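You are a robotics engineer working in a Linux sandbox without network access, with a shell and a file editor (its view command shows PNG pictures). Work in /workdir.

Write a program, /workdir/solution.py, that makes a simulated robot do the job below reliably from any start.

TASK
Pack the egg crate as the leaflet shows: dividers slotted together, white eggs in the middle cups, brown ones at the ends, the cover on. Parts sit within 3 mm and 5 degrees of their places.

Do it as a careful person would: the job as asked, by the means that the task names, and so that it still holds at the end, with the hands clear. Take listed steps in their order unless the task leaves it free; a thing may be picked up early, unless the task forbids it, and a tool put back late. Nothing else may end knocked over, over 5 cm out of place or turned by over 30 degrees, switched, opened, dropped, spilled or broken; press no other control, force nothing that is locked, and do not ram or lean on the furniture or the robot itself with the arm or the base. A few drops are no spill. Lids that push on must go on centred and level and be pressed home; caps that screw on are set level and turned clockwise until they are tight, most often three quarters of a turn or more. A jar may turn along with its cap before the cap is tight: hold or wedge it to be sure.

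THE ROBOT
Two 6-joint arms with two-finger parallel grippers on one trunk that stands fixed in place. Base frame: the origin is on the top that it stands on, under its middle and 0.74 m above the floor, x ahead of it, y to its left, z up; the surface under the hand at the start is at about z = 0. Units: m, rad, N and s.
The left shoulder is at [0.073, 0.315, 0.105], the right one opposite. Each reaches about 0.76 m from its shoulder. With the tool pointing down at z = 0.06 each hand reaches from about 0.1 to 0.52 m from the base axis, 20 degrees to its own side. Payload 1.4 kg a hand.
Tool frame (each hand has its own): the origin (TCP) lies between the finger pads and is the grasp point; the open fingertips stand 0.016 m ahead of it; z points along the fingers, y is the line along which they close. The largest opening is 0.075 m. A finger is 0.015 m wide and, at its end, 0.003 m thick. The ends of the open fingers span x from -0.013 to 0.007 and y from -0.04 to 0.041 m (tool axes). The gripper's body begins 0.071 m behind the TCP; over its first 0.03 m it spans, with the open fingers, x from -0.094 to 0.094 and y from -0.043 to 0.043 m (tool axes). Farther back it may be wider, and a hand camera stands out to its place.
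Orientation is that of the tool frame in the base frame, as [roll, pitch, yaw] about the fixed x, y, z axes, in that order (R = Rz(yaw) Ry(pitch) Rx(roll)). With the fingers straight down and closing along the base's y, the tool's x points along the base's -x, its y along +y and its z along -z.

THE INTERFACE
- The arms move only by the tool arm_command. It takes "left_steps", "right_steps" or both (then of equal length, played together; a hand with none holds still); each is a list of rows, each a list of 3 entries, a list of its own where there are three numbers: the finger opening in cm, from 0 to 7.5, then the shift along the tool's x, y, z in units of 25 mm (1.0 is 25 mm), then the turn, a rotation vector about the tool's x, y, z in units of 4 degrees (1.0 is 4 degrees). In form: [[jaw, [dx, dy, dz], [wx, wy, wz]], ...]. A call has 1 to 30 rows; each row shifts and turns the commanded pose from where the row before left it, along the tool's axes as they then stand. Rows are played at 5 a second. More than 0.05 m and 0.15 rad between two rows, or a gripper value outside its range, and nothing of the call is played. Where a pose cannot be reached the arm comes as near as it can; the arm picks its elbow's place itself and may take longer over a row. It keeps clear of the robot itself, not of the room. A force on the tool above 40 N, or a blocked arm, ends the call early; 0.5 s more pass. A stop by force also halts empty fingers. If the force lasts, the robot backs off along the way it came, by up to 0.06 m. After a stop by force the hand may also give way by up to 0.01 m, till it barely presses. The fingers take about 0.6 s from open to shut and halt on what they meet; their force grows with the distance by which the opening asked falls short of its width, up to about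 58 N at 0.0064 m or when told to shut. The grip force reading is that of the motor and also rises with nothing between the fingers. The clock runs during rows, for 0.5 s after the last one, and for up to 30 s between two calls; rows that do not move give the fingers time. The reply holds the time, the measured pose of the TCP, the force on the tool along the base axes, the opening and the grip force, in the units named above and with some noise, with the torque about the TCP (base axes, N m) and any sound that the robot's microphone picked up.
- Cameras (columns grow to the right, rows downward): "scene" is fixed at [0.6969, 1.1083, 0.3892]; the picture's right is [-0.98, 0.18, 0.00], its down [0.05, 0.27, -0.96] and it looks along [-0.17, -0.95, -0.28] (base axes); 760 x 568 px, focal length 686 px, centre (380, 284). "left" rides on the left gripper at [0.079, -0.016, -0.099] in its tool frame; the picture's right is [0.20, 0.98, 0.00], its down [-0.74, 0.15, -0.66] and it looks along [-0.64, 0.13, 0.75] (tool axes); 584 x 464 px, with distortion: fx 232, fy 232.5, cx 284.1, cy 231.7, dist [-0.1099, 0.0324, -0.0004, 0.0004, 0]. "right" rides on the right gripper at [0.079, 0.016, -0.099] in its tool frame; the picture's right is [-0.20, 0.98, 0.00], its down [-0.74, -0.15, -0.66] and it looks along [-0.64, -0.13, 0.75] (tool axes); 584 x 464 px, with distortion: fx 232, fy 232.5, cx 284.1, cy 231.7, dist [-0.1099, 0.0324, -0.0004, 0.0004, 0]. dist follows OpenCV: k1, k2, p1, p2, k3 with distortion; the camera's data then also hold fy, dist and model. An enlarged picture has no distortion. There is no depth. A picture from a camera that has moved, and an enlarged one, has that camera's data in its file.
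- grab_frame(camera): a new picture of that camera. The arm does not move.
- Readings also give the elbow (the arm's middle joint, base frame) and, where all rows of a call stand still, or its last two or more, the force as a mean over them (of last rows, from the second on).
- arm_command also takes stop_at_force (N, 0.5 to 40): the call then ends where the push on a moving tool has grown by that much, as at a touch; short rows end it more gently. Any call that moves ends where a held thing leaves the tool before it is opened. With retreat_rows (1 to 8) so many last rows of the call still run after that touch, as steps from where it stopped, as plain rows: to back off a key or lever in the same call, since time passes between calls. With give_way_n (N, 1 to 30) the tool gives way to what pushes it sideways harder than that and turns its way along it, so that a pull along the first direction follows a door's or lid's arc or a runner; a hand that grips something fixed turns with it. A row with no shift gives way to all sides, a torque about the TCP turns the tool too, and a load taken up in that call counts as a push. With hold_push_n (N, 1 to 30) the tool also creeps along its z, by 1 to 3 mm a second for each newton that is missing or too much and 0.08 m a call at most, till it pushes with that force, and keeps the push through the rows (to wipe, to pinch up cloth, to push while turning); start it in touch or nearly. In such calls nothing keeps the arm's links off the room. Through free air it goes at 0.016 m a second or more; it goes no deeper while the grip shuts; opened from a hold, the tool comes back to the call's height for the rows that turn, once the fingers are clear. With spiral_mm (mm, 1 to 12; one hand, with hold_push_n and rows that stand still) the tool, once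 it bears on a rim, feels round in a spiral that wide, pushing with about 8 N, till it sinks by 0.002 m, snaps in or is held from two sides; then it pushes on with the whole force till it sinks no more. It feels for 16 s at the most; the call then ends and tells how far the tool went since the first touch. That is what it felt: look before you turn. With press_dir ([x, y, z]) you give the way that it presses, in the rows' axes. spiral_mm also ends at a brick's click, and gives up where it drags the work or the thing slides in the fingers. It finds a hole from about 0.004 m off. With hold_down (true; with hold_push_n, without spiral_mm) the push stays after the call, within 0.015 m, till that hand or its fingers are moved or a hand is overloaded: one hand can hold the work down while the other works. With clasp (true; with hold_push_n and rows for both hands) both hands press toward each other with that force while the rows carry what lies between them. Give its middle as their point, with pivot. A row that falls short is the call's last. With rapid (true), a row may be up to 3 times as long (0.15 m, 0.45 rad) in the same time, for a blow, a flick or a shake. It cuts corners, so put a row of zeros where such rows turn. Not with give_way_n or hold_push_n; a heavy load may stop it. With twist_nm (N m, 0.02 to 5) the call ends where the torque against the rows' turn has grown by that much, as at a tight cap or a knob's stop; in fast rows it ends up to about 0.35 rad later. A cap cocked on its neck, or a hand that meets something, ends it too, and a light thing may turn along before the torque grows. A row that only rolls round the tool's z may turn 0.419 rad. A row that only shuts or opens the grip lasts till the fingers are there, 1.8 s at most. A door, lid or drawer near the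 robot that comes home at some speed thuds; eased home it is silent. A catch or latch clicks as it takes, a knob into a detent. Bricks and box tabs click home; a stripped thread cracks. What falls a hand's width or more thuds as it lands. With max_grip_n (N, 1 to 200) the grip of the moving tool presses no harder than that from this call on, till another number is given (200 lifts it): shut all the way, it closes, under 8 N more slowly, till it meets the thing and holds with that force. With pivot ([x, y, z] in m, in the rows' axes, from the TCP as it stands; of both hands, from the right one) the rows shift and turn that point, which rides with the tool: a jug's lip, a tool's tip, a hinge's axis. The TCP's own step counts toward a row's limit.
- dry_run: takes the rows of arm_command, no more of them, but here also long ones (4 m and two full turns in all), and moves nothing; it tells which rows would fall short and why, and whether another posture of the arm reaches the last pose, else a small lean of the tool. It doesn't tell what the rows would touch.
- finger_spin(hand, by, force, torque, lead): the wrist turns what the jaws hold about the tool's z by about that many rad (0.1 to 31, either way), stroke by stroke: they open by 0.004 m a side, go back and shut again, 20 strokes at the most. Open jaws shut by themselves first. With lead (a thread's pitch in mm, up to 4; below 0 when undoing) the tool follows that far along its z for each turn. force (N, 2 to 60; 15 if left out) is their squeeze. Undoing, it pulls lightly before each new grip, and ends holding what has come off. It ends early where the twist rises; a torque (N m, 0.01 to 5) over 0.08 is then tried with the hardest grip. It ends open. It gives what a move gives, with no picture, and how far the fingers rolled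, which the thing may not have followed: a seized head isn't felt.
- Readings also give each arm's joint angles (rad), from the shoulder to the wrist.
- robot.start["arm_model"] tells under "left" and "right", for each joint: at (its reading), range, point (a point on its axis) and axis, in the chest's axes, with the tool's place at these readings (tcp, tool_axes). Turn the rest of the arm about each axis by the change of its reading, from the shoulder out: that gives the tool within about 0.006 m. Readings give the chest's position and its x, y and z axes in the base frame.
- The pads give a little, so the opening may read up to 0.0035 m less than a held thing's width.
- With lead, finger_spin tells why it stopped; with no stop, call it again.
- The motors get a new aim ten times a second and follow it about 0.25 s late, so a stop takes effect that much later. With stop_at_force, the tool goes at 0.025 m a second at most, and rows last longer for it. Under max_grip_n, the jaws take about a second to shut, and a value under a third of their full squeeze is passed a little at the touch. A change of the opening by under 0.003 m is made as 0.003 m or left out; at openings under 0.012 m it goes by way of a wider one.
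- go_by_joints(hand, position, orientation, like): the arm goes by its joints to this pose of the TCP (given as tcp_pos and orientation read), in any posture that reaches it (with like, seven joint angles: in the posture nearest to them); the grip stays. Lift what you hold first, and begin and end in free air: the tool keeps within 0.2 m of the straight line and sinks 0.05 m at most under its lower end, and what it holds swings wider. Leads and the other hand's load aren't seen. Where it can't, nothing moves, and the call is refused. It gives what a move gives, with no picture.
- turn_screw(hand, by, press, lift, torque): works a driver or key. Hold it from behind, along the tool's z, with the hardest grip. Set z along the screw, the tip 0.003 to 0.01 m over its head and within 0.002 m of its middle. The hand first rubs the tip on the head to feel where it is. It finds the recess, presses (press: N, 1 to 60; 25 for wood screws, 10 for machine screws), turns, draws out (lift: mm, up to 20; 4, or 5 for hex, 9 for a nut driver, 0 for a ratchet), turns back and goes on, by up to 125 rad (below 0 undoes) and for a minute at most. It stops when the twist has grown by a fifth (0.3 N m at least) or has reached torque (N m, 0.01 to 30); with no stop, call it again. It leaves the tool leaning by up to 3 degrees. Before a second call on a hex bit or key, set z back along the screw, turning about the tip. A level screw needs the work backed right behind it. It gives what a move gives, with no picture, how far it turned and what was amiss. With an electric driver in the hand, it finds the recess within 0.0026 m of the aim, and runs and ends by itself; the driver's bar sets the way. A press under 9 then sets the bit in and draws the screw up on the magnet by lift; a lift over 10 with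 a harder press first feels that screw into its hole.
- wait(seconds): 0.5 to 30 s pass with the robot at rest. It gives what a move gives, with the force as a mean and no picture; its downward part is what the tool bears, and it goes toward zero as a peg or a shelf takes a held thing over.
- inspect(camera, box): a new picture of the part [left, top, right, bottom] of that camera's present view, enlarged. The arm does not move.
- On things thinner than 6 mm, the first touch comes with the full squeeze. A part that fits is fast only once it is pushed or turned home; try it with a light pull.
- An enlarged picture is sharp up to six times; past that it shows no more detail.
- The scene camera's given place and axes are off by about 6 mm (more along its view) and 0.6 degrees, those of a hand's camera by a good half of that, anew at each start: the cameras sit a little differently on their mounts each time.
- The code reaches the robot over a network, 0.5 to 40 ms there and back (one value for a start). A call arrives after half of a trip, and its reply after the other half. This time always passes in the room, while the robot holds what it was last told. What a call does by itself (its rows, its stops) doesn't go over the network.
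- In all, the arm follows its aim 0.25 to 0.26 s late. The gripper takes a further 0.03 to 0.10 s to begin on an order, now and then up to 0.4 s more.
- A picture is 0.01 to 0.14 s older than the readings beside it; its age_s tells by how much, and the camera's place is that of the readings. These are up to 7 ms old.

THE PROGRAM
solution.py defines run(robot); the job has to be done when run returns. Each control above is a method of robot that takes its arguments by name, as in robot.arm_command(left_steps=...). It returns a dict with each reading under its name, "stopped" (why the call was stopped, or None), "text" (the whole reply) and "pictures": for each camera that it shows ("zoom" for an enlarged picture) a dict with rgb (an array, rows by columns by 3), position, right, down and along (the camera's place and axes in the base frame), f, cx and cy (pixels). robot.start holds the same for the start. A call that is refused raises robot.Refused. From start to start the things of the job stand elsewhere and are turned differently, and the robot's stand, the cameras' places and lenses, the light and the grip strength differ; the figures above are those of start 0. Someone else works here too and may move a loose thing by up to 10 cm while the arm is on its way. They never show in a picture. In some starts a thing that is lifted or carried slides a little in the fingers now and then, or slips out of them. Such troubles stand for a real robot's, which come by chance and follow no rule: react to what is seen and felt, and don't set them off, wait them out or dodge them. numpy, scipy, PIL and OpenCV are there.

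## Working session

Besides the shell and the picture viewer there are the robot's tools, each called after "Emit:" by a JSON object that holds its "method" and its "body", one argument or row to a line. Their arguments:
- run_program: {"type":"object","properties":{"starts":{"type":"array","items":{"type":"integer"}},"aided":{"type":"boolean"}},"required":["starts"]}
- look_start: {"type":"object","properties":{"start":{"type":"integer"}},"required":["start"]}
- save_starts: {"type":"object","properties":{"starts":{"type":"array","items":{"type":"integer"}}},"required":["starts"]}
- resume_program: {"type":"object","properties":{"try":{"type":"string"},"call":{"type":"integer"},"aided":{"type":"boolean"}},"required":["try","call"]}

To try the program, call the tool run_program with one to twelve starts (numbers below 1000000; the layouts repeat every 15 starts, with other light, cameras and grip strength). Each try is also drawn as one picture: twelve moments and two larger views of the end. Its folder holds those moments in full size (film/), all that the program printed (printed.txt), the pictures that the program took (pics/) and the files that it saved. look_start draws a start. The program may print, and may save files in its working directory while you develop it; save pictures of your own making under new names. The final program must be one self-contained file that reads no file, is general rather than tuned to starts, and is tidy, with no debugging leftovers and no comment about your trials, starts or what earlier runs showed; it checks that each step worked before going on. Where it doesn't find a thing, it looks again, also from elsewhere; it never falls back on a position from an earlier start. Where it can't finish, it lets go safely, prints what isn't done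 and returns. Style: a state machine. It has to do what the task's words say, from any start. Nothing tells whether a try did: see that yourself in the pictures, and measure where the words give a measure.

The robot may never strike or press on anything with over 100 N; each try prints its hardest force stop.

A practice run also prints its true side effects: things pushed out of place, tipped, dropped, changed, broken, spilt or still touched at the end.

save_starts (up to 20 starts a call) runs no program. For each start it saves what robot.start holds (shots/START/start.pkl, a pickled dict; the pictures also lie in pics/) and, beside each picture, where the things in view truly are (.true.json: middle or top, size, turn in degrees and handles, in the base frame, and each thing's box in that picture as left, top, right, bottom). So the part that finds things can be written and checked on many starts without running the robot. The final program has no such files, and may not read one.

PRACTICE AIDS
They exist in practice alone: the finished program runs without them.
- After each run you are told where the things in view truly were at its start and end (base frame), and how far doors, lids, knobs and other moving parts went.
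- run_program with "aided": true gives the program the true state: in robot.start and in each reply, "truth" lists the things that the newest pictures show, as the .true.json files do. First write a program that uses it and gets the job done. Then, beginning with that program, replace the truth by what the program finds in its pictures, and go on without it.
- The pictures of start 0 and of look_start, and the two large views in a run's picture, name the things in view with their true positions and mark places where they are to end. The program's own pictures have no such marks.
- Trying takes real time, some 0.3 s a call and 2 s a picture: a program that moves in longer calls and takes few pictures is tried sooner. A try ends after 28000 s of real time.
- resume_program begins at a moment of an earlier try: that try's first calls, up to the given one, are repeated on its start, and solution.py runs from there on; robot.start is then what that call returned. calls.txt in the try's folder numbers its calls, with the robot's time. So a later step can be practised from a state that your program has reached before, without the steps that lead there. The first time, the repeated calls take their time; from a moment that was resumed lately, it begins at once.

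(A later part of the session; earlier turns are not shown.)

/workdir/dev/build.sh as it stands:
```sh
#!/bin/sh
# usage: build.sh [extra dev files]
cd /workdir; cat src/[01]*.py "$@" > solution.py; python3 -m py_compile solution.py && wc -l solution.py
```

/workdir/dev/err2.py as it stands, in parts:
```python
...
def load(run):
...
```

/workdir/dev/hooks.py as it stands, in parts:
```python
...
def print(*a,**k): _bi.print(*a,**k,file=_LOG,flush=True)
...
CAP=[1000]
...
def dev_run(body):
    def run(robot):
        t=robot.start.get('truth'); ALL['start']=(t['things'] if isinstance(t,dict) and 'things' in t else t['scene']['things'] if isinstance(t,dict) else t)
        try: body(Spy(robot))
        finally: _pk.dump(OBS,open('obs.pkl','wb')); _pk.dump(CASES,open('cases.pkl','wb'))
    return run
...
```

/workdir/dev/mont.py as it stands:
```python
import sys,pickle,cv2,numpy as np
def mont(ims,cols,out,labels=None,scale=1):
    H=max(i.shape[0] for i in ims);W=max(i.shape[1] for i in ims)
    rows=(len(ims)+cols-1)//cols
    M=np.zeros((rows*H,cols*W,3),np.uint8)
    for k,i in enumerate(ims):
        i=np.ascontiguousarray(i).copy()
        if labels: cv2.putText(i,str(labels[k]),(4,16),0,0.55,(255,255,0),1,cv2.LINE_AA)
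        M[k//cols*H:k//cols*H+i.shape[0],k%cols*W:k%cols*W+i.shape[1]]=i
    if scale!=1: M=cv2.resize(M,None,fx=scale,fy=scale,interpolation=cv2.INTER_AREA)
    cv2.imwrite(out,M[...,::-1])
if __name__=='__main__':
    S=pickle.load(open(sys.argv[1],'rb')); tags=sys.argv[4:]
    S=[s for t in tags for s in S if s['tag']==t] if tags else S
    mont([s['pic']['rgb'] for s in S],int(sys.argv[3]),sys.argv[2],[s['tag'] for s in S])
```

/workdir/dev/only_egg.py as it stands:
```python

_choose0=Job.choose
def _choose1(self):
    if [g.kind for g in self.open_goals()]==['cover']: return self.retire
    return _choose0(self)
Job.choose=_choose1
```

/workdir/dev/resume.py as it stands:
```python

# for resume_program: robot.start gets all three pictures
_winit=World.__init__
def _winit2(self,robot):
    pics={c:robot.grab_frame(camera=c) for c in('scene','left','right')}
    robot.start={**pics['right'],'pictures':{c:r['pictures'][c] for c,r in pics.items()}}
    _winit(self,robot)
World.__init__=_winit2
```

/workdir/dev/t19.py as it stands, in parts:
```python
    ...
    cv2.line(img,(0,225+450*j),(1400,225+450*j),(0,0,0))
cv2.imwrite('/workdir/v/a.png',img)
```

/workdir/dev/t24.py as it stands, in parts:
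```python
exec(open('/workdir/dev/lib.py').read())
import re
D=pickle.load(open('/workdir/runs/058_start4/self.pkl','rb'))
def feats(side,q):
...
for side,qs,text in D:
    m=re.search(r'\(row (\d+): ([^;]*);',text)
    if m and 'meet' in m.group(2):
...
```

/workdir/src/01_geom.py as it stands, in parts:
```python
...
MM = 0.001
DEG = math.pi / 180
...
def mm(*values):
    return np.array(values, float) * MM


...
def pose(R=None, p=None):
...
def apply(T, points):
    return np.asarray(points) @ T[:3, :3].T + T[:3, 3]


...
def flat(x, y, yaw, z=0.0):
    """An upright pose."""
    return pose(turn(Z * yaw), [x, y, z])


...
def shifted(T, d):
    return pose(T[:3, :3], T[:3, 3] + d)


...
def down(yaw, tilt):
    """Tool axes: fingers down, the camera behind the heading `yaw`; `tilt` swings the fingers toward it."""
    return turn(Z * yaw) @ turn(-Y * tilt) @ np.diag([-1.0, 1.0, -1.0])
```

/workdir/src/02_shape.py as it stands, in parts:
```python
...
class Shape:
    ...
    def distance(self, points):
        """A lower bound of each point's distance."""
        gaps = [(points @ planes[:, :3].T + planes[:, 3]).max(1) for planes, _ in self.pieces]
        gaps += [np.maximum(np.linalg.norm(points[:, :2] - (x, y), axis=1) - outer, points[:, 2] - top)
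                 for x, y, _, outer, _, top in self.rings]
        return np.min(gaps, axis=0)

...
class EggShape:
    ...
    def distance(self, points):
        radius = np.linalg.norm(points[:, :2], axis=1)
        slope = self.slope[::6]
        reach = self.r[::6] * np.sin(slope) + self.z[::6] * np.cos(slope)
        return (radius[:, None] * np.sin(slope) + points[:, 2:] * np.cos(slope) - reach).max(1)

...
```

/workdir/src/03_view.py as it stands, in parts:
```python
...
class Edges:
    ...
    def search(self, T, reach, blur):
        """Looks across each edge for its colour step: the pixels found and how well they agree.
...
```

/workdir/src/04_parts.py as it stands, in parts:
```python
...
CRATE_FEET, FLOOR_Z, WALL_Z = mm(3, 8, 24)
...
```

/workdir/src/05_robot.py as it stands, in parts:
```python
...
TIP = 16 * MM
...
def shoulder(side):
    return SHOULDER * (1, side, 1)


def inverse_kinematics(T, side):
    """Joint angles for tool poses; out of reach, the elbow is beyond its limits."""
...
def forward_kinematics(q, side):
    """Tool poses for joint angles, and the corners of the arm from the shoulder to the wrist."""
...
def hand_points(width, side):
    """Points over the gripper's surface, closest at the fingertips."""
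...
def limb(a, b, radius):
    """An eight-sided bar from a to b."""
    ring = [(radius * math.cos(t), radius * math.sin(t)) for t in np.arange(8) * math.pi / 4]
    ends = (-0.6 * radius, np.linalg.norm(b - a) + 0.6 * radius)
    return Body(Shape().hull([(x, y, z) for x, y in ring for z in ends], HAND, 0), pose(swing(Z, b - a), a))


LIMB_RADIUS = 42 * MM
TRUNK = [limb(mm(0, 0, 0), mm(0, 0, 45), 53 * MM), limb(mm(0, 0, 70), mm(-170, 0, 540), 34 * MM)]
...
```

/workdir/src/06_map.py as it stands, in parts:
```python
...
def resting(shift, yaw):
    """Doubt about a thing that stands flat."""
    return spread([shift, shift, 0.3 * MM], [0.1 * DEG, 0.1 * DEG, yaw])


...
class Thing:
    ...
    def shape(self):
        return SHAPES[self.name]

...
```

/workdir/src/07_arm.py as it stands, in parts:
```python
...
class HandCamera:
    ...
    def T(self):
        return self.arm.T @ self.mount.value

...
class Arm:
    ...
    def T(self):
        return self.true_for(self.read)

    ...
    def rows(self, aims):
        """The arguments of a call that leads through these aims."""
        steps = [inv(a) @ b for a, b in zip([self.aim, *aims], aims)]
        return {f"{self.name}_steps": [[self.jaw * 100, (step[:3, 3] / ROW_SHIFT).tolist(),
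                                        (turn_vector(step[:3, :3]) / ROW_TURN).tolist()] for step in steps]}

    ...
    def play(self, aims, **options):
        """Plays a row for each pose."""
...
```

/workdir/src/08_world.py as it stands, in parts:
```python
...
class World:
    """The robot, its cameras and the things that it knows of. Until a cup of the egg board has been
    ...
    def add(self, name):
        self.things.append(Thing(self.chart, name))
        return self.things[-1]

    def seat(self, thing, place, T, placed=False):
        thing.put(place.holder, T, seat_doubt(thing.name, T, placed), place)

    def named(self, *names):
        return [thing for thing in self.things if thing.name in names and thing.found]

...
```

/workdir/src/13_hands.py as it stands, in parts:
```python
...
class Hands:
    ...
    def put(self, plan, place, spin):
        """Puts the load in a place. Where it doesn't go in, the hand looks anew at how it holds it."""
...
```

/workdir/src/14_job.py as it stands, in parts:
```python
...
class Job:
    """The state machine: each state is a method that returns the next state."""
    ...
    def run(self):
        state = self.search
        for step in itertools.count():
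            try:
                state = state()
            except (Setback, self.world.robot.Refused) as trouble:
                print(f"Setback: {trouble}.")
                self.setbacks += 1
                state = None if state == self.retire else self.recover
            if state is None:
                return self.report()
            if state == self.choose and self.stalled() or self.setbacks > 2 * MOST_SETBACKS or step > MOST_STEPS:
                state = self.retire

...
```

```bash
cd /workdir && sed -i "s/robot.start={\*\*pics\['right'\],/robot.start={**robot.wait(seconds=0.5),/" dev/resume.py && sh dev/build.sh dev/hooks.py dev/resume.py dev/only_egg.py dev/job.py
```

```text
2751 solution.py
```

Emit:
{"method": "resume_program", "body": {
  "try": "057_start64",
  "call": 279,
  "aided": true
}}

```text
start 64: the program ran to its end; ended at 1335 s after 555 calls; force stops 0; side effects: none; picture: runs/063_start64/film.png
truly, at the start (base frame, m): egg crate middle [0.391, 0.246, 0.014], turned -112.0 degrees; long divider middle [0.583, 0.435, 0.019], turned -135.0 degrees; short divider middle [0.52, 0.499, 0.019], turned -135.0 degrees; short divider middle [0.552, 0.467, 0.019], turned -135.0 degrees; brown hen egg middle [0.211, 0.015, 0.038], turned -135.0 degrees; white hen egg middle [0.267, 0.07, 0.038], turned -135.0 degrees; brown hen egg middle [0.156, -0.04, 0.038], turned -135.0 degrees; brown hen egg middle [0.211, 0.125, 0.038], turned -135.0 degrees; white hen egg middle [0.101, 0.015, 0.038], turned -135.0 degrees; brown hen egg middle [0.156, 0.07, 0.038], turned -135.0 degrees; crate cover middle [0.747, 0.358, 0.047], turned -147.0 degrees; leaflet middle [0.499, -0.087, 0.133], turned -138.0 degrees
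truly, at the end (base frame, m): egg crate middle [0.391, 0.246, 0.014], turned -112.0 degrees; long divider middle [0.391, 0.245, 0.024], turned -112.0 degrees; short divider middle [0.402, 0.273, 0.024], turned 158.0 degrees; short divider middle [0.38, 0.218, 0.024], turned 158.0 degrees; brown hen egg middle [0.386, 0.312, 0.041], turned -52.0 degrees; white hen egg middle [0.363, 0.257, 0.041], turned -156.0 degrees; brown hen egg middle [0.082, -0.173, 0.021], turned -87.0 degrees; brown hen egg middle [0.34, 0.201, 0.041], turned -67.0 degrees; white hen egg middle [0.418, 0.234, 0.041], turned 38.0 degrees; brown hen egg middle [0.441, 0.29, 0.041], turned -36.0 degrees; crate cover middle [0.747, 0.358, 0.047], turned -147.0 degrees
setbacks 3 reseats 0 open ['long', 'short', 'short', 'brown', 'brown', 'white', 'white', 'brown', 'brown', 'cover'] calls 555 cpu 303
```

```bash
cd /workdir && python3 dev/sum.py 063 | cut -c1-200 | head -5; cat >> dev/resume.py <<'EOF'
_jinit=Job.__init__
def _jinit2(self,robot):
    _jinit(self,robot); w=self.world
    w.crate.put(Table,flat(0.385,0.246,-112*DEG,CRATE_FEET),resting(6*MM,2*DEG))
    for t,g in zip(w.named('long','short'),w.goals): w.seat(t,g,g.offset)
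    w.things=[t for t in w.things if t.name!='egg']
    for g in w.goals[3:9]:
        if np.linalg.norm(g.T[:2,3]-(0.390,0.179))>0.02: w.seat(w.add(g.kind),g,g.offset)
    CAP[0]=220
Job.__init__=_jinit2
EOF
sh dev/build.sh dev/hooks.py dev/resume.py dev/only_egg.py dev/job.py
```

```text
#### 063_start64
SEARCH@4 [['rack', 'brown']] 
  *192 no long one can be brought to its place.* SEARCH@192 [['rack']] 
  *344 no long one can be brought to its place.* SEARCH@344 [['rack']] 
  *449 no long one can be brought to its place.* SEARCH@449 [['cover', 'rack']] 
2761 solution.py
```

Emit:
{"method": "resume_program", "body": {
  "try": "057_start64",
  "call": 279,
  "aided": true
}}

```text
start 64: the program ran to its end; ended at 688 s after 115 calls; force stops 0; side effects: none; picture: runs/064_start64/film.png
truly, at the start (base frame, m): egg crate middle [0.391, 0.246, 0.014], turned -112.0 degrees; long divider middle [0.583, 0.435, 0.019], turned -135.0 degrees; short divider middle [0.52, 0.499, 0.019], turned -135.0 degrees; short divider middle [0.552, 0.467, 0.019], turned -135.0 degrees; brown hen egg middle [0.211, 0.015, 0.038], turned -135.0 degrees; white hen egg middle [0.267, 0.07, 0.038], turned -135.0 degrees; brown hen egg middle [0.156, -0.04, 0.038], turned -135.0 degrees; brown hen egg middle [0.211, 0.125, 0.038], turned -135.0 degrees; white hen egg middle [0.101, 0.015, 0.038], turned -135.0 degrees; brown hen egg middle [0.156, 0.07, 0.038], turned -135.0 degrees; crate cover middle [0.747, 0.358, 0.047], turned -147.0 degrees; leaflet middle [0.499, -0.087, 0.133], turned -138.0 degrees
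truly, at the end (base frame, m): egg crate middle [0.391, 0.246, 0.014], turned -112.0 degrees; long divider middle [0.391, 0.245, 0.024], turned -112.0 degrees; short divider middle [0.402, 0.273, 0.024], turned 158.0 degrees; short divider middle [0.38, 0.218, 0.024], turned 158.0 degrees; brown hen egg middle [0.386, 0.312, 0.041], turned -52.0 degrees; white hen egg middle [0.363, 0.257, 0.041], turned -156.0 degrees; brown hen egg middle [0.082, -0.173, 0.021], turned -87.0 degrees; brown hen egg middle [0.34, 0.201, 0.041], turned -67.0 degrees; white hen egg middle [0.418, 0.234, 0.041], turned 38.0 degrees; brown hen egg middle [0.441, 0.29, 0.041], turned -36.0 degrees; crate cover middle [0.747, 0.358, 0.047], turned -147.0 degrees; leaflet middle [0.499, -0.087, 0.133], turned -138.0 degrees
setbacks 17 reseats 0 open ['brown', 'cover'] calls 115 cpu 200
```

```bash
cd /workdir; grep "PLAN\|Setback\|!!\|EXAM" runs/064_start64/log.txt | sed 's/^ *//' | cut -c1-250 | sed 's/Setback: //; s/right hand would fall short//; s/the arm would meet the robot.s body/MEET/; s/no clear posture reaches the last pose from here/NOPOST/' | head -60
```

```text
EXAM brown  None TRUE d[-12.76   2.56   0.13] tilt 84 (est 82.1)
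PLAN right brown at [  69.24 -170.44   21.13] BY_SHELL cost 4.55 tilt 35 -> brown [385.95 179.46  40.39]
the right arm finds no free way.
PLAN right brown at [  72.74 -168.85   20.9 ] BY_SHELL cost 5.06 tilt 22 -> egg [145.96 -39.    38.48]
the right arm finds no free way.
PLAN right brown at [  72.75 -168.86   20.89] BY_SHELL cost 5.72 tilt 17 -> egg [201.41 126.36  38.56]
!!  row 2, 3 (row 2: MEET; short by 0.01 m and 0.0 rad; NOPOST)
the right arm finds no free way.
PLAN left brown at [  71.92 -171.22   20.16] BY_SHELL cost 5.99 tilt 17 -> egg [256.52  71.08  38.71]
!! left hand would fall short row 3 (row 3: MEET; short by 0.022 m and 0.0 rad; NOPOST)
the left arm finds no free way.
PLAN left brown at [  71.84 -170.77   20.26] BY_SHELL cost 6.48 tilt 22 -> egg [201.39 126.51  38.6 ]
!! left hand would fall short row 3 (row 3: MEET; short by 0.023 m and 0.0 rad; NOPOST)
the left arm finds no free way.
PLAN right brown at [  71.87 -170.74   20.29] BY_SHELL cost 6.57 tilt 17 -> egg [201.19  16.19  38.63]
!!  row 2, 3 (row 2: MEET; short by 0.009 m and 0.0 rad; NOPOST)
the right arm finds no free way.
PLAN right brown at [  72.06 -171.11   20.2 ] BY_SHELL cost 6.66 tilt 35 -> brown [385.85 179.43  40.4 ]
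!!  row 2, 3 (row 2: MEET; short by 0.017 m and 0.0 rad; NOPOST)
the right arm finds no free way.
PLAN left brown at [  72.12 -170.75   20.29] BY_SHELL_TIGHTLY cost 6.79 tilt 31 -> egg [146.15 -38.75  38.57]
the left arm finds no free way.
PLAN right brown at [  72.12 -170.76   20.3 ] BY_SHELL_TIGHTLY cost 6.84 tilt 38 -> egg [146.16 -38.75  38.57]
the right arm finds no free way.
PLAN right brown at [  72.12 -170.76   20.3 ] BY_SHELL cost 7.19 tilt 15 -> egg [146.16 -38.74  38.57]
the right arm finds no free way.
PLAN left brown at [  72.12 -170.76   20.3 ] BY_SHELL_TIGHTLY cost 7.08 tilt 32 -> egg [201.56 126.63  38.61]
!! left hand would fall short row 3 (row 3: MEET; short by 0.013 m and 0.0 rad; NOPOST)
the left arm finds no free way.
PLAN right brown at [  72.12 -170.76   20.3 ] BY_SHELL cost 7.37 tilt 5 -> egg [146.16 -38.74  38.57]
the right arm finds no free way.
PLAN left brown at [  72.12 -170.76   20.3 ] BY_SHELL_TIGHTLY cost 7.21 tilt 22 -> egg [256.63  71.4   38.71]
the left arm finds no free way.
PLAN left brown at [  72.12 -170.76   20.3 ] BY_SHELL_TIGHTLY cost 7.64 tilt 38 -> egg [201.57 126.64  38.61]
the left arm finds no free way.
PLAN right brown at [  72.12 -170.76   20.29] BY_SHELL_TIGHTLY cost 7.68 tilt 45 -> egg [201.4   16.33  38.64]
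the right arm finds no free way.
PLAN right brown at [  72.12 -170.76   20.3 ] BY_SHELL cost 7.74 tilt 6 -> egg [146.16 -38.74  38.57]
the right arm finds no free way.
PLAN right brown at [  72.12 -170.76   20.29] BY_SHELL_TIGHTLY cost 8.06 tilt 34 -> egg [146.16 -38.74  38.57]
the right arm finds no free way.
```

```bash
cd /workdir && cat > dev/t26.py <<'EOF'
exec(open('/workdir/dev/lib.py').read())
import re
D=pickle.load(open('/workdir/runs/058_start4/self.pkl','rb'))
im=np.full((700,1400,3),255,np.uint8)
def px(p,side,k): 
    d=(p-shoulder(side)*(1,1,0))*1e3
    return (int(350+d[0]*1.6),int(350-d[1]*1.6)) if k==0 else (int(750+np.hypot(d[0],d[1])*3),int(650-d[2]*3))
for side,qs,text in D:
    m=re.search(r'\(row (\d+): ([^;]*);',text); k=int(m.group(1))-1 if m else len(qs)-1
    T,C=forward_kinematics(qs[k],side); P=apply(T,hand_points(0.075,side))
    d=np.minimum(limb(C[0],C[1],LIMB_RADIUS).distance(P,.099),TRUNK[2 if side>0 else 3].distance(P,.099)).min()
    col=(0,160,0) if not m else (0,0,255) if d>7 else (200,200,200)
    tips=apply(T,mm((0,38,16),(0,-38,16))); tip=tips[np.argmin(np.linalg.norm((tips-shoulder(side))[:,:2],axis=1))]
    for v in (0,1): cv2.circle(im,px(tip,side,v),5,col,-1 if side>0 else 1)
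cv2.circle(im,(350,350),int(59*1.6),(0,0,0),1); cv2.line(im,(750,650),(1400,650),(0,0,0))
for r in range(0,201,50): cv2.putText(im,str(r),(750+r*3,680),0,.5,(0,0,0)); cv2.putText(im,str(r),(715,650-r*3),0,.5,(0,0,0))
cv2.imwrite('/workdir/v/a.png',im)
EOF
python3 dev/t26.py
```

```text
(no output)
```

View /workdir/v/a.png

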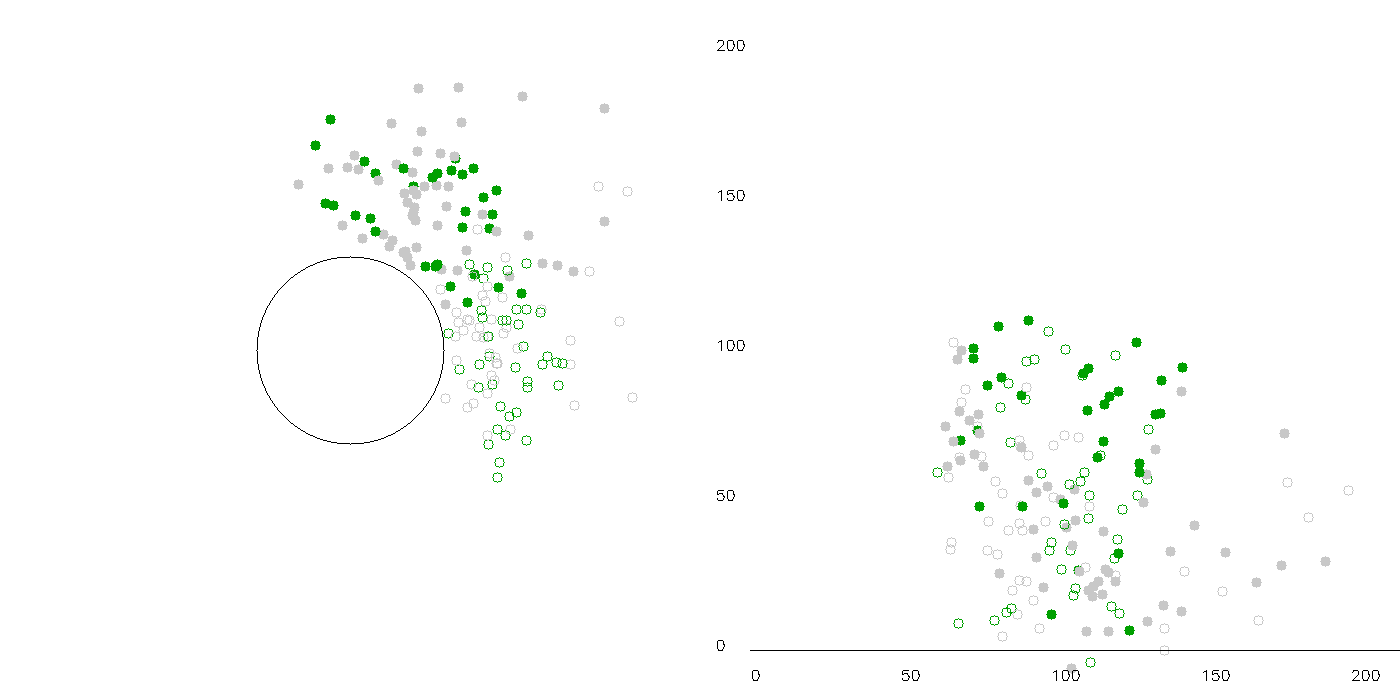

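```bash
cd /workdir && cat > dev/exp21.py <<'EOF'

import re
def _body(robot):
    w=World(robot); arm=w.arms[0]; arm.jaw=0.0
    arm.play([arm.aim,arm.aim,arm.aim])
    q0=inverse_kinematics(arm.read,arm.side)
    for y in (-150,-170,-185,-200,-215,-230,-245):
        row=[]
        for x in (30,60,80,95,110,125,140):
            R=down(-math.pi/2,50*DEG)
            Ts=[pose(R,mm(x,y,z)-R[:,2]*TIP) for z in np.arange(115,-1,-5)]
            q=inverse_kinematics(shifted(Ts[0],mm(0,60,40)),1)
            aims=list(forward_kinematics(np.linspace(q0,q,7)[1:],1)[0])+Ts
            text=robot.dry_run(**arm.rows(aims))['text']
            m=re.search(r'\(row (\d+): ([^;]*);',text)
            row.append('-' if not m else f"{115-5*(int(m[1])-7)}{'' if 'meet' in m[2] else '?'}")
        _bi.print(y,row)
run=dev_run(_body)
EOF
sh dev/build.sh dev/hooks.py dev/exp21.py; python3 -c "
import cv2
a=cv2.imread('runs/056_start61/film/00_0s.png'); print(a.shape); h,w=a.shape[:2]
cv2.imwrite('v/a.png',cv2.resize(a[int(h*.55):int(h*.95),int(w*.1):int(w*.5)],None,fx=2.5,fy=2.5))"
```

```text
2699 solution.py
(400, 640, 3)
```

Emit:
{"method": "run_program", "body": {
  "starts": [4],
  "aided": true
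}}

```text
start 4: the program ran to its end; ended at 2 s after 50 calls; force stops 0; side effects: none; picture: runs/065_start4/film.png
truly, at the start (base frame, m): egg crate middle [0.391, 0.246, 0.014], turned -112.0 degrees; long divider middle [0.583, 0.435, 0.019], turned -135.0 degrees; short divider middle [0.52, 0.499, 0.019], turned -135.0 degrees; short divider middle [0.552, 0.467, 0.019], turned -135.0 degrees; brown hen egg middle [0.211, 0.015, 0.038], turned -135.0 degrees; white hen egg middle [0.267, 0.07, 0.038], turned -135.0 degrees; brown hen egg middle [0.156, -0.04, 0.038], turned -135.0 degrees; brown hen egg middle [0.211, 0.125, 0.038], turned -135.0 degrees; white hen egg middle [0.101, 0.015, 0.038], turned -135.0 degrees; brown hen egg middle [0.156, 0.07, 0.038], turned -135.0 degrees; crate cover middle [0.747, 0.358, 0.047], turned -147.0 degrees; leaflet middle [0.499, -0.087, 0.133], turned -138.0 degrees
truly, at the end (base frame, m): egg crate middle [0.391, 0.246, 0.014], turned -112.0 degrees; long divider middle [0.583, 0.435, 0.019], turned -135.0 degrees; short divider middle [0.52, 0.499, 0.019], turned -135.0 degrees; short divider middle [0.552, 0.467, 0.019], turned -135.0 degrees; brown hen egg middle [0.211, 0.015, 0.038], turned -135.0 degrees; white hen egg middle [0.267, 0.07, 0.038], turned -135.0 degrees; brown hen egg middle [0.156, -0.04, 0.038], turned -135.0 degrees; brown hen egg middle [0.211, 0.125, 0.038], turned -135.0 degrees; white hen egg middle [0.101, 0.015, 0.038], turned -135.0 degrees; brown hen egg middle [0.156, 0.07, 0.038], turned -135.0 degrees; crate cover middle [0.747, 0.358, 0.047], turned -147.0 degrees; leaflet middle [0.499, -0.087, 0.133], turned -138.0 degrees
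-150 ['115', '80', '35', '-', '-', '-', '-']
-170 ['115', '80', '35', '-', '-', '-', '-']
-185 ['115', '50', '45', '-', '-', '-', '-']
-200 ['115', '60', '60', '50', '-', '-', '-']
-215 ['60', '60', '60', '60', '5', '-', '-']
-230 ['55', '60', '60', '60', '20', '-', '-']
-245 ['55', '100', '115', '105', '40', '-', '-']
```

View /workdir/v/a.png

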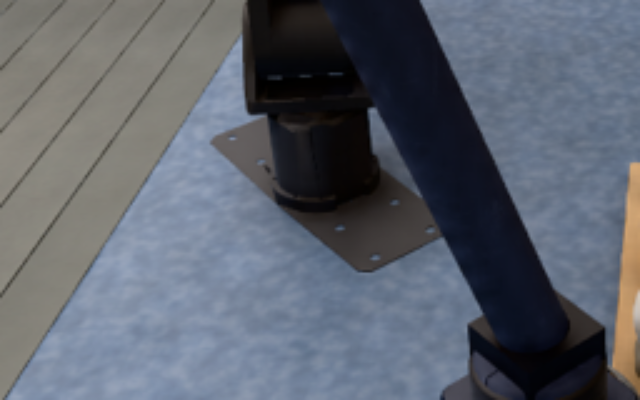

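```bash
cd /workdir && ls src dev bak && wc -l src/* && cat dev/build.sh && cat src/05_robot*
```

```text
bak:
sol_022.py
src_020
src_021
src_022
src_030
src_032
src_037
src_048
src_054
src_059

dev:
build.sh
cal3.py
cal4.py
cal5.py
cal6.py
cal7.py
cal_crate.py
cal_rest.py
cal_rest2.py
col.py
drop.py
dropc.py
ed.py
err2.py
err3.py
err4.py
err5.py
errmodel.py
exp1.py
exp10.py
exp11.py
exp12.py
exp13.py
exp14.py
exp15.py
exp16.py
exp17.py
exp18.py
exp19.py
exp2.py
exp20.py
exp21.py
exp3.py
exp4.py
exp5.py
exp6.py
exp7.py
exp8.py
exp9.py
fake.py
guard.pkl
hooks.py
job.py
kin0.py
lab.py
lib.py
lose.py
mont.py
only_egg.py
pk.py
pk2.py
pk3.py
plot.py
resume.py
sh.sh
slips.py
sum.py
sum.sh
t1.py
t10.py
t11.py
t12.py
t13.py
t14.py
t15.py
t16.py
t17.py
t18.py
t19.py
t2.py
t20.py
t21.py
t22.py
t23.py
t24.py
t25.py
t26.py
t3.py
t4.py
t5.py
t6.py
t7.py
t8.py
t9.py
util.py
vm.py

src:
01_geom.py
02_shape.py
03_view.py
04_parts.py
05_robot.py
06_map.py
07_arm.py
08_world.py
09_find.py
10_survey.py
11_plan.py
12_scout.py
13_hands.py
14_job.py
   107 src/01_geom.py
   199 src/02_shape.py
   240 src/03_view.py
    84 src/04_parts.py
   138 src/05_robot.py
   145 src/06_map.py
   304 src/07_arm.py
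   159 src/08_world.py
   107 src/09_find.py
   246 src/10_survey.py
   236 src/11_plan.py
   132 src/12_scout.py
   265 src/13_hands.py
   203 src/14_job.py
  2565 total
#!/bin/sh
# usage: build.sh [extra dev files]
cd /workdir; cat src/[01]*.py "$@" > solution.py; python3 -m py_compile solution.py && wc -l solution.py


# ---------------------------------------------------------------- the robot's build

SIDES = {"left": 1, "right": -1}
SHOULDER = mm(60, 300, 105)
SHOULDER_OFFSET, UPPER_ARM, FOREARM, WRIST_LINK = mm(20, 264, 252.2, 74)
CRANK = 0.2402
WRIST = mm(-44, 0, -166.3)
# Joints: swing, shoulder, elbow, wrist pitch, wrist bend, roll.
JOINT_LOW = np.array([-2.5, -1.536, 0.17, -1.536, -1.536, -2.059])
JOINT_HIGH = np.array([2.5, 2.059, 2.814, 1.536, 1.536, 2.059])
# With the elbow straighter than this, the hand is slow to come to rest where its readings say.
STRETCHED = 0.45
# With the wrist nearer than this to the swing's axis, the arm can't follow its rows.
LEAST_OUTREACH = 90 * MM
SAG_PER_METRE = np.array([[0, 1.5, 0, 0, 0, 0], [0, 1.5, 2, 0, 0, 0], [0, 1.5, 2, 2.5, 0, 0]]) * DEG
STAND_TILT = -1.1 * DEG
WIDEST = 75 * MM
TIP = 16 * MM
# Cross-sections of a finger: z, then its span in x and in y from the pad's face.
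FINGER_LEVELS = mm((16, -7.1, 5.3, 0, 2.7), (-11.1, -29.3, 6, 0.6, 7.3), (-50.7, -63.1, 6.7, 3.3, 23.6))


def shoulder(side):
    return SHOULDER * (1, side, 1)


def inverse_kinematics(T, side):
    """Joint angles for tool poses; out of reach, the elbow is beyond its limits."""
    x, z = T[..., :3, 0], T[..., :3, 2]
    wrist = T[..., :3, 3] + T[..., :3, :3] @ WRIST - shoulder(side)
    heading = np.arctan2(wrist[..., 1], wrist[..., 0])
    out = np.stack([np.cos(heading), np.sin(heading), 0 * heading], -1)
    bend = np.arcsin(np.clip((z * np.cross(Z, out)).sum(-1), -1, 1))
    pitch = np.arctan2((z * out).sum(-1), z[..., 2]) % (2 * math.pi)
    r = np.hypot(wrist[..., 0], wrist[..., 1]) - SHOULDER_OFFSET - WRIST_LINK * np.sin(pitch)
    h = wrist[..., 2] - WRIST_LINK * np.cos(pitch)
    cosine = (r * r + h * h - UPPER_ARM ** 2 - FOREARM ** 2) / (2 * UPPER_ARM * FOREARM)
    elbow = np.arccos(np.clip(cosine, -1, 1))
    lift = np.arctan2(r, h) - np.arctan2(FOREARM * np.sin(elbow), UPPER_ARM + FOREARM * np.cos(elbow))
    x0 = out * np.cos(pitch)[..., None] - Z * np.sin(pitch)[..., None]
    roll = np.arctan2((np.cross(x0, x) * z).sum(-1), (x0 * x).sum(-1))
    return np.stack([heading, lift, elbow, pitch - lift - elbow - CRANK, bend, roll], -1)


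def forward_kinematics(q, side):
    """Tool poses for joint angles, and the corners of the arm from the shoulder to the wrist."""
    heading, lift, elbow, pitch, bend, roll = np.moveaxis(np.asarray(q)[..., None], -2, 0)
    pitch = pitch + lift + elbow + CRANK
    out = X * np.cos(heading) + Y * np.sin(heading)
    joints = [shoulder(side) + SHOULDER_OFFSET * out]
    links = ((UPPER_ARM, lift), (FOREARM * math.sin(CRANK), lift + elbow + CRANK - math.pi / 2),
             (FOREARM * math.cos(CRANK), lift + elbow + CRANK), (WRIST_LINK, pitch))
    for length, slope in links:
        joints.append(joints[-1] + length * (out * np.sin(slope) + Z * np.cos(slope)))
    z = (out * np.sin(pitch) + Z * np.cos(pitch)) * np.cos(bend) + np.cross(Z, out) * np.sin(bend)
    x0 = out * np.cos(pitch) - Z * np.sin(pitch)
    x = x0 * np.cos(roll) + np.cross(z, x0) * np.sin(roll)
    T = np.zeros(x.shape[:-1] + (4, 4))
    T[..., :3, :3], T[..., 3, 3] = np.stack([x, np.cross(z, x), z], -1), 1
    T[..., :3, 3] = joints[-1] - T[..., :3, :3] @ WRIST
    return T, np.stack(joints, -2)


def slack(q):
    """How far the joints are from their nearest limit; negative out of reach."""
    return np.minimum(q - JOINT_LOW, JOINT_HIGH - q).min(-1)


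def outreach(q):
    """How far the wrist is from the axis about which the arm swings."""
    slopes = np.cumsum(q[..., 1:4], -1) + (0, 0, CRANK)
    return SHOULDER_OFFSET + np.sin(slopes) @ (UPPER_ARM, FOREARM, WRIST_LINK)


def leaned(tools, pivots, side, strained, leans):
    """Tool poses leaned outward about their pivots, by one angle after the other while they are `strained`."""
    axes, result = unit(np.cross(tools[:, :3, 3] - shoulder(side), Z)), tools.copy()
    for lean in leans:
        some = np.flatnonzero(strained(result))
        if not len(some):
            break
        R = turn(axes[some] * lean)
        result[some, :3, :3] = R @ tools[some, :3, :3]
        result[some, :3, 3] = np.einsum("nij,nj->ni", R, (tools[:, :3, 3] - pivots)[some]) + pivots[some]
    return result


def sag(q):
    """How far the joints give under the arm's weight, unseen by their readings."""
    slopes = np.cumsum(q[..., 1:4], -1) + (0, 0, CRANK)
    return (np.sin(slopes) * (UPPER_ARM, FOREARM, 130 * MM)) @ SAG_PER_METRE


@functools.lru_cache(maxsize=64)
def hand_shape(width, side):
    """The gripper at this opening; only the fingers carry edge points."""
    shape, half = Shape(), width / 2
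    for s in (-1, 1):
        for levels in zip(FINGER_LEVELS, FINGER_LEVELS[1:]):
            shape.hull([(x, s * (half + y), z) for z, x0, x1, y0, y1 in levels for x in (x0, x1) for y in (y0, y1)],
                       HAND, 2 * MM)
        shape.box(mm(-90, 14), s * np.array([0, half + 28 * MM]), mm(-72, -52), HAND, 0)
    shape.box(mm(-94, 14), mm(-48, 48), mm(-96, -72), HAND, 0)
    shape.box(mm(-78, -10), mm(-36, 36), mm(-136, -96), HAND, 0)
    shape.box(mm(-120, -10), mm(-36, 36), mm(-200, -136), HAND, 0)
    return shape.box(mm(82, 106), mm(-14, 14) - side * 16 * MM, mm(-130, -103), HAND, 0)


@functools.lru_cache(maxsize=64)
def hand_points(width, side):
    """Points over the gripper's surface, closest at the fingertips."""
    points = []
    for z in mm(16, 11, 5, -2, -11, -24, -37, -50.7):
        x0, x1, y0, y1 = (np.interp(-z, -FINGER_LEVELS[:, 0], FINGER_LEVELS[:, k]) for k in range(1, 5))
        points += [(x, s * (width / 2 + y), z) for x in np.linspace(x0, x1, 4) for y in (y0, y1) for s in (-1, 1)]
    ys = np.linspace(-1, 1, 5)
    points += itertools.product(np.linspace(-90, 14, 5) * MM, ys * (width / 2 + 28 * MM), mm(-54, -72))
    points += itertools.product(np.linspace(-94, 14, 3) * MM, ys[::2] * 48 * MM, mm(-74, -98))
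    points += itertools.product(mm(-124, -65, -4), mm(-42, 42), mm(-134, -200))
    points += itertools.product(mm(20, 50, 76, 94, 112), mm(-19, 0, 19) - side * 16 * MM, mm(-134, -92))
    return np.array(points)


def limb(a, b, radius):
    """An eight-sided bar from a to b."""
    ring = [(radius * math.cos(t), radius * math.sin(t)) for t in np.arange(8) * math.pi / 4]
    ends = (-0.6 * radius, np.linalg.norm(b - a) + 0.6 * radius)
    return Body(Shape().hull([(x, y, z) for x, y in ring for z in ends], HAND, 0), pose(swing(Z, b - a), a))


LIMB_RADIUS = 42 * MM
TRUNK = [limb(mm(0, 0, 0), mm(0, 0, 45), 53 * MM), limb(mm(0, 0, 70), mm(-170, 0, 540), 34 * MM)]
TRUNK += [limb(shoulder(side) * (1, 1, 0), shoulder(side), 59 * MM) for side in SIDES.values()]
# The robot itself keeps its arms well apart; this is the room that each takes up when it stands aside.
ARM_SPACING = 20 * MM
PARKED = {side: limb(shoulder(side), shoulder(side) + Z * UPPER_ARM, 90 * MM) for side in SIDES.values()}
```

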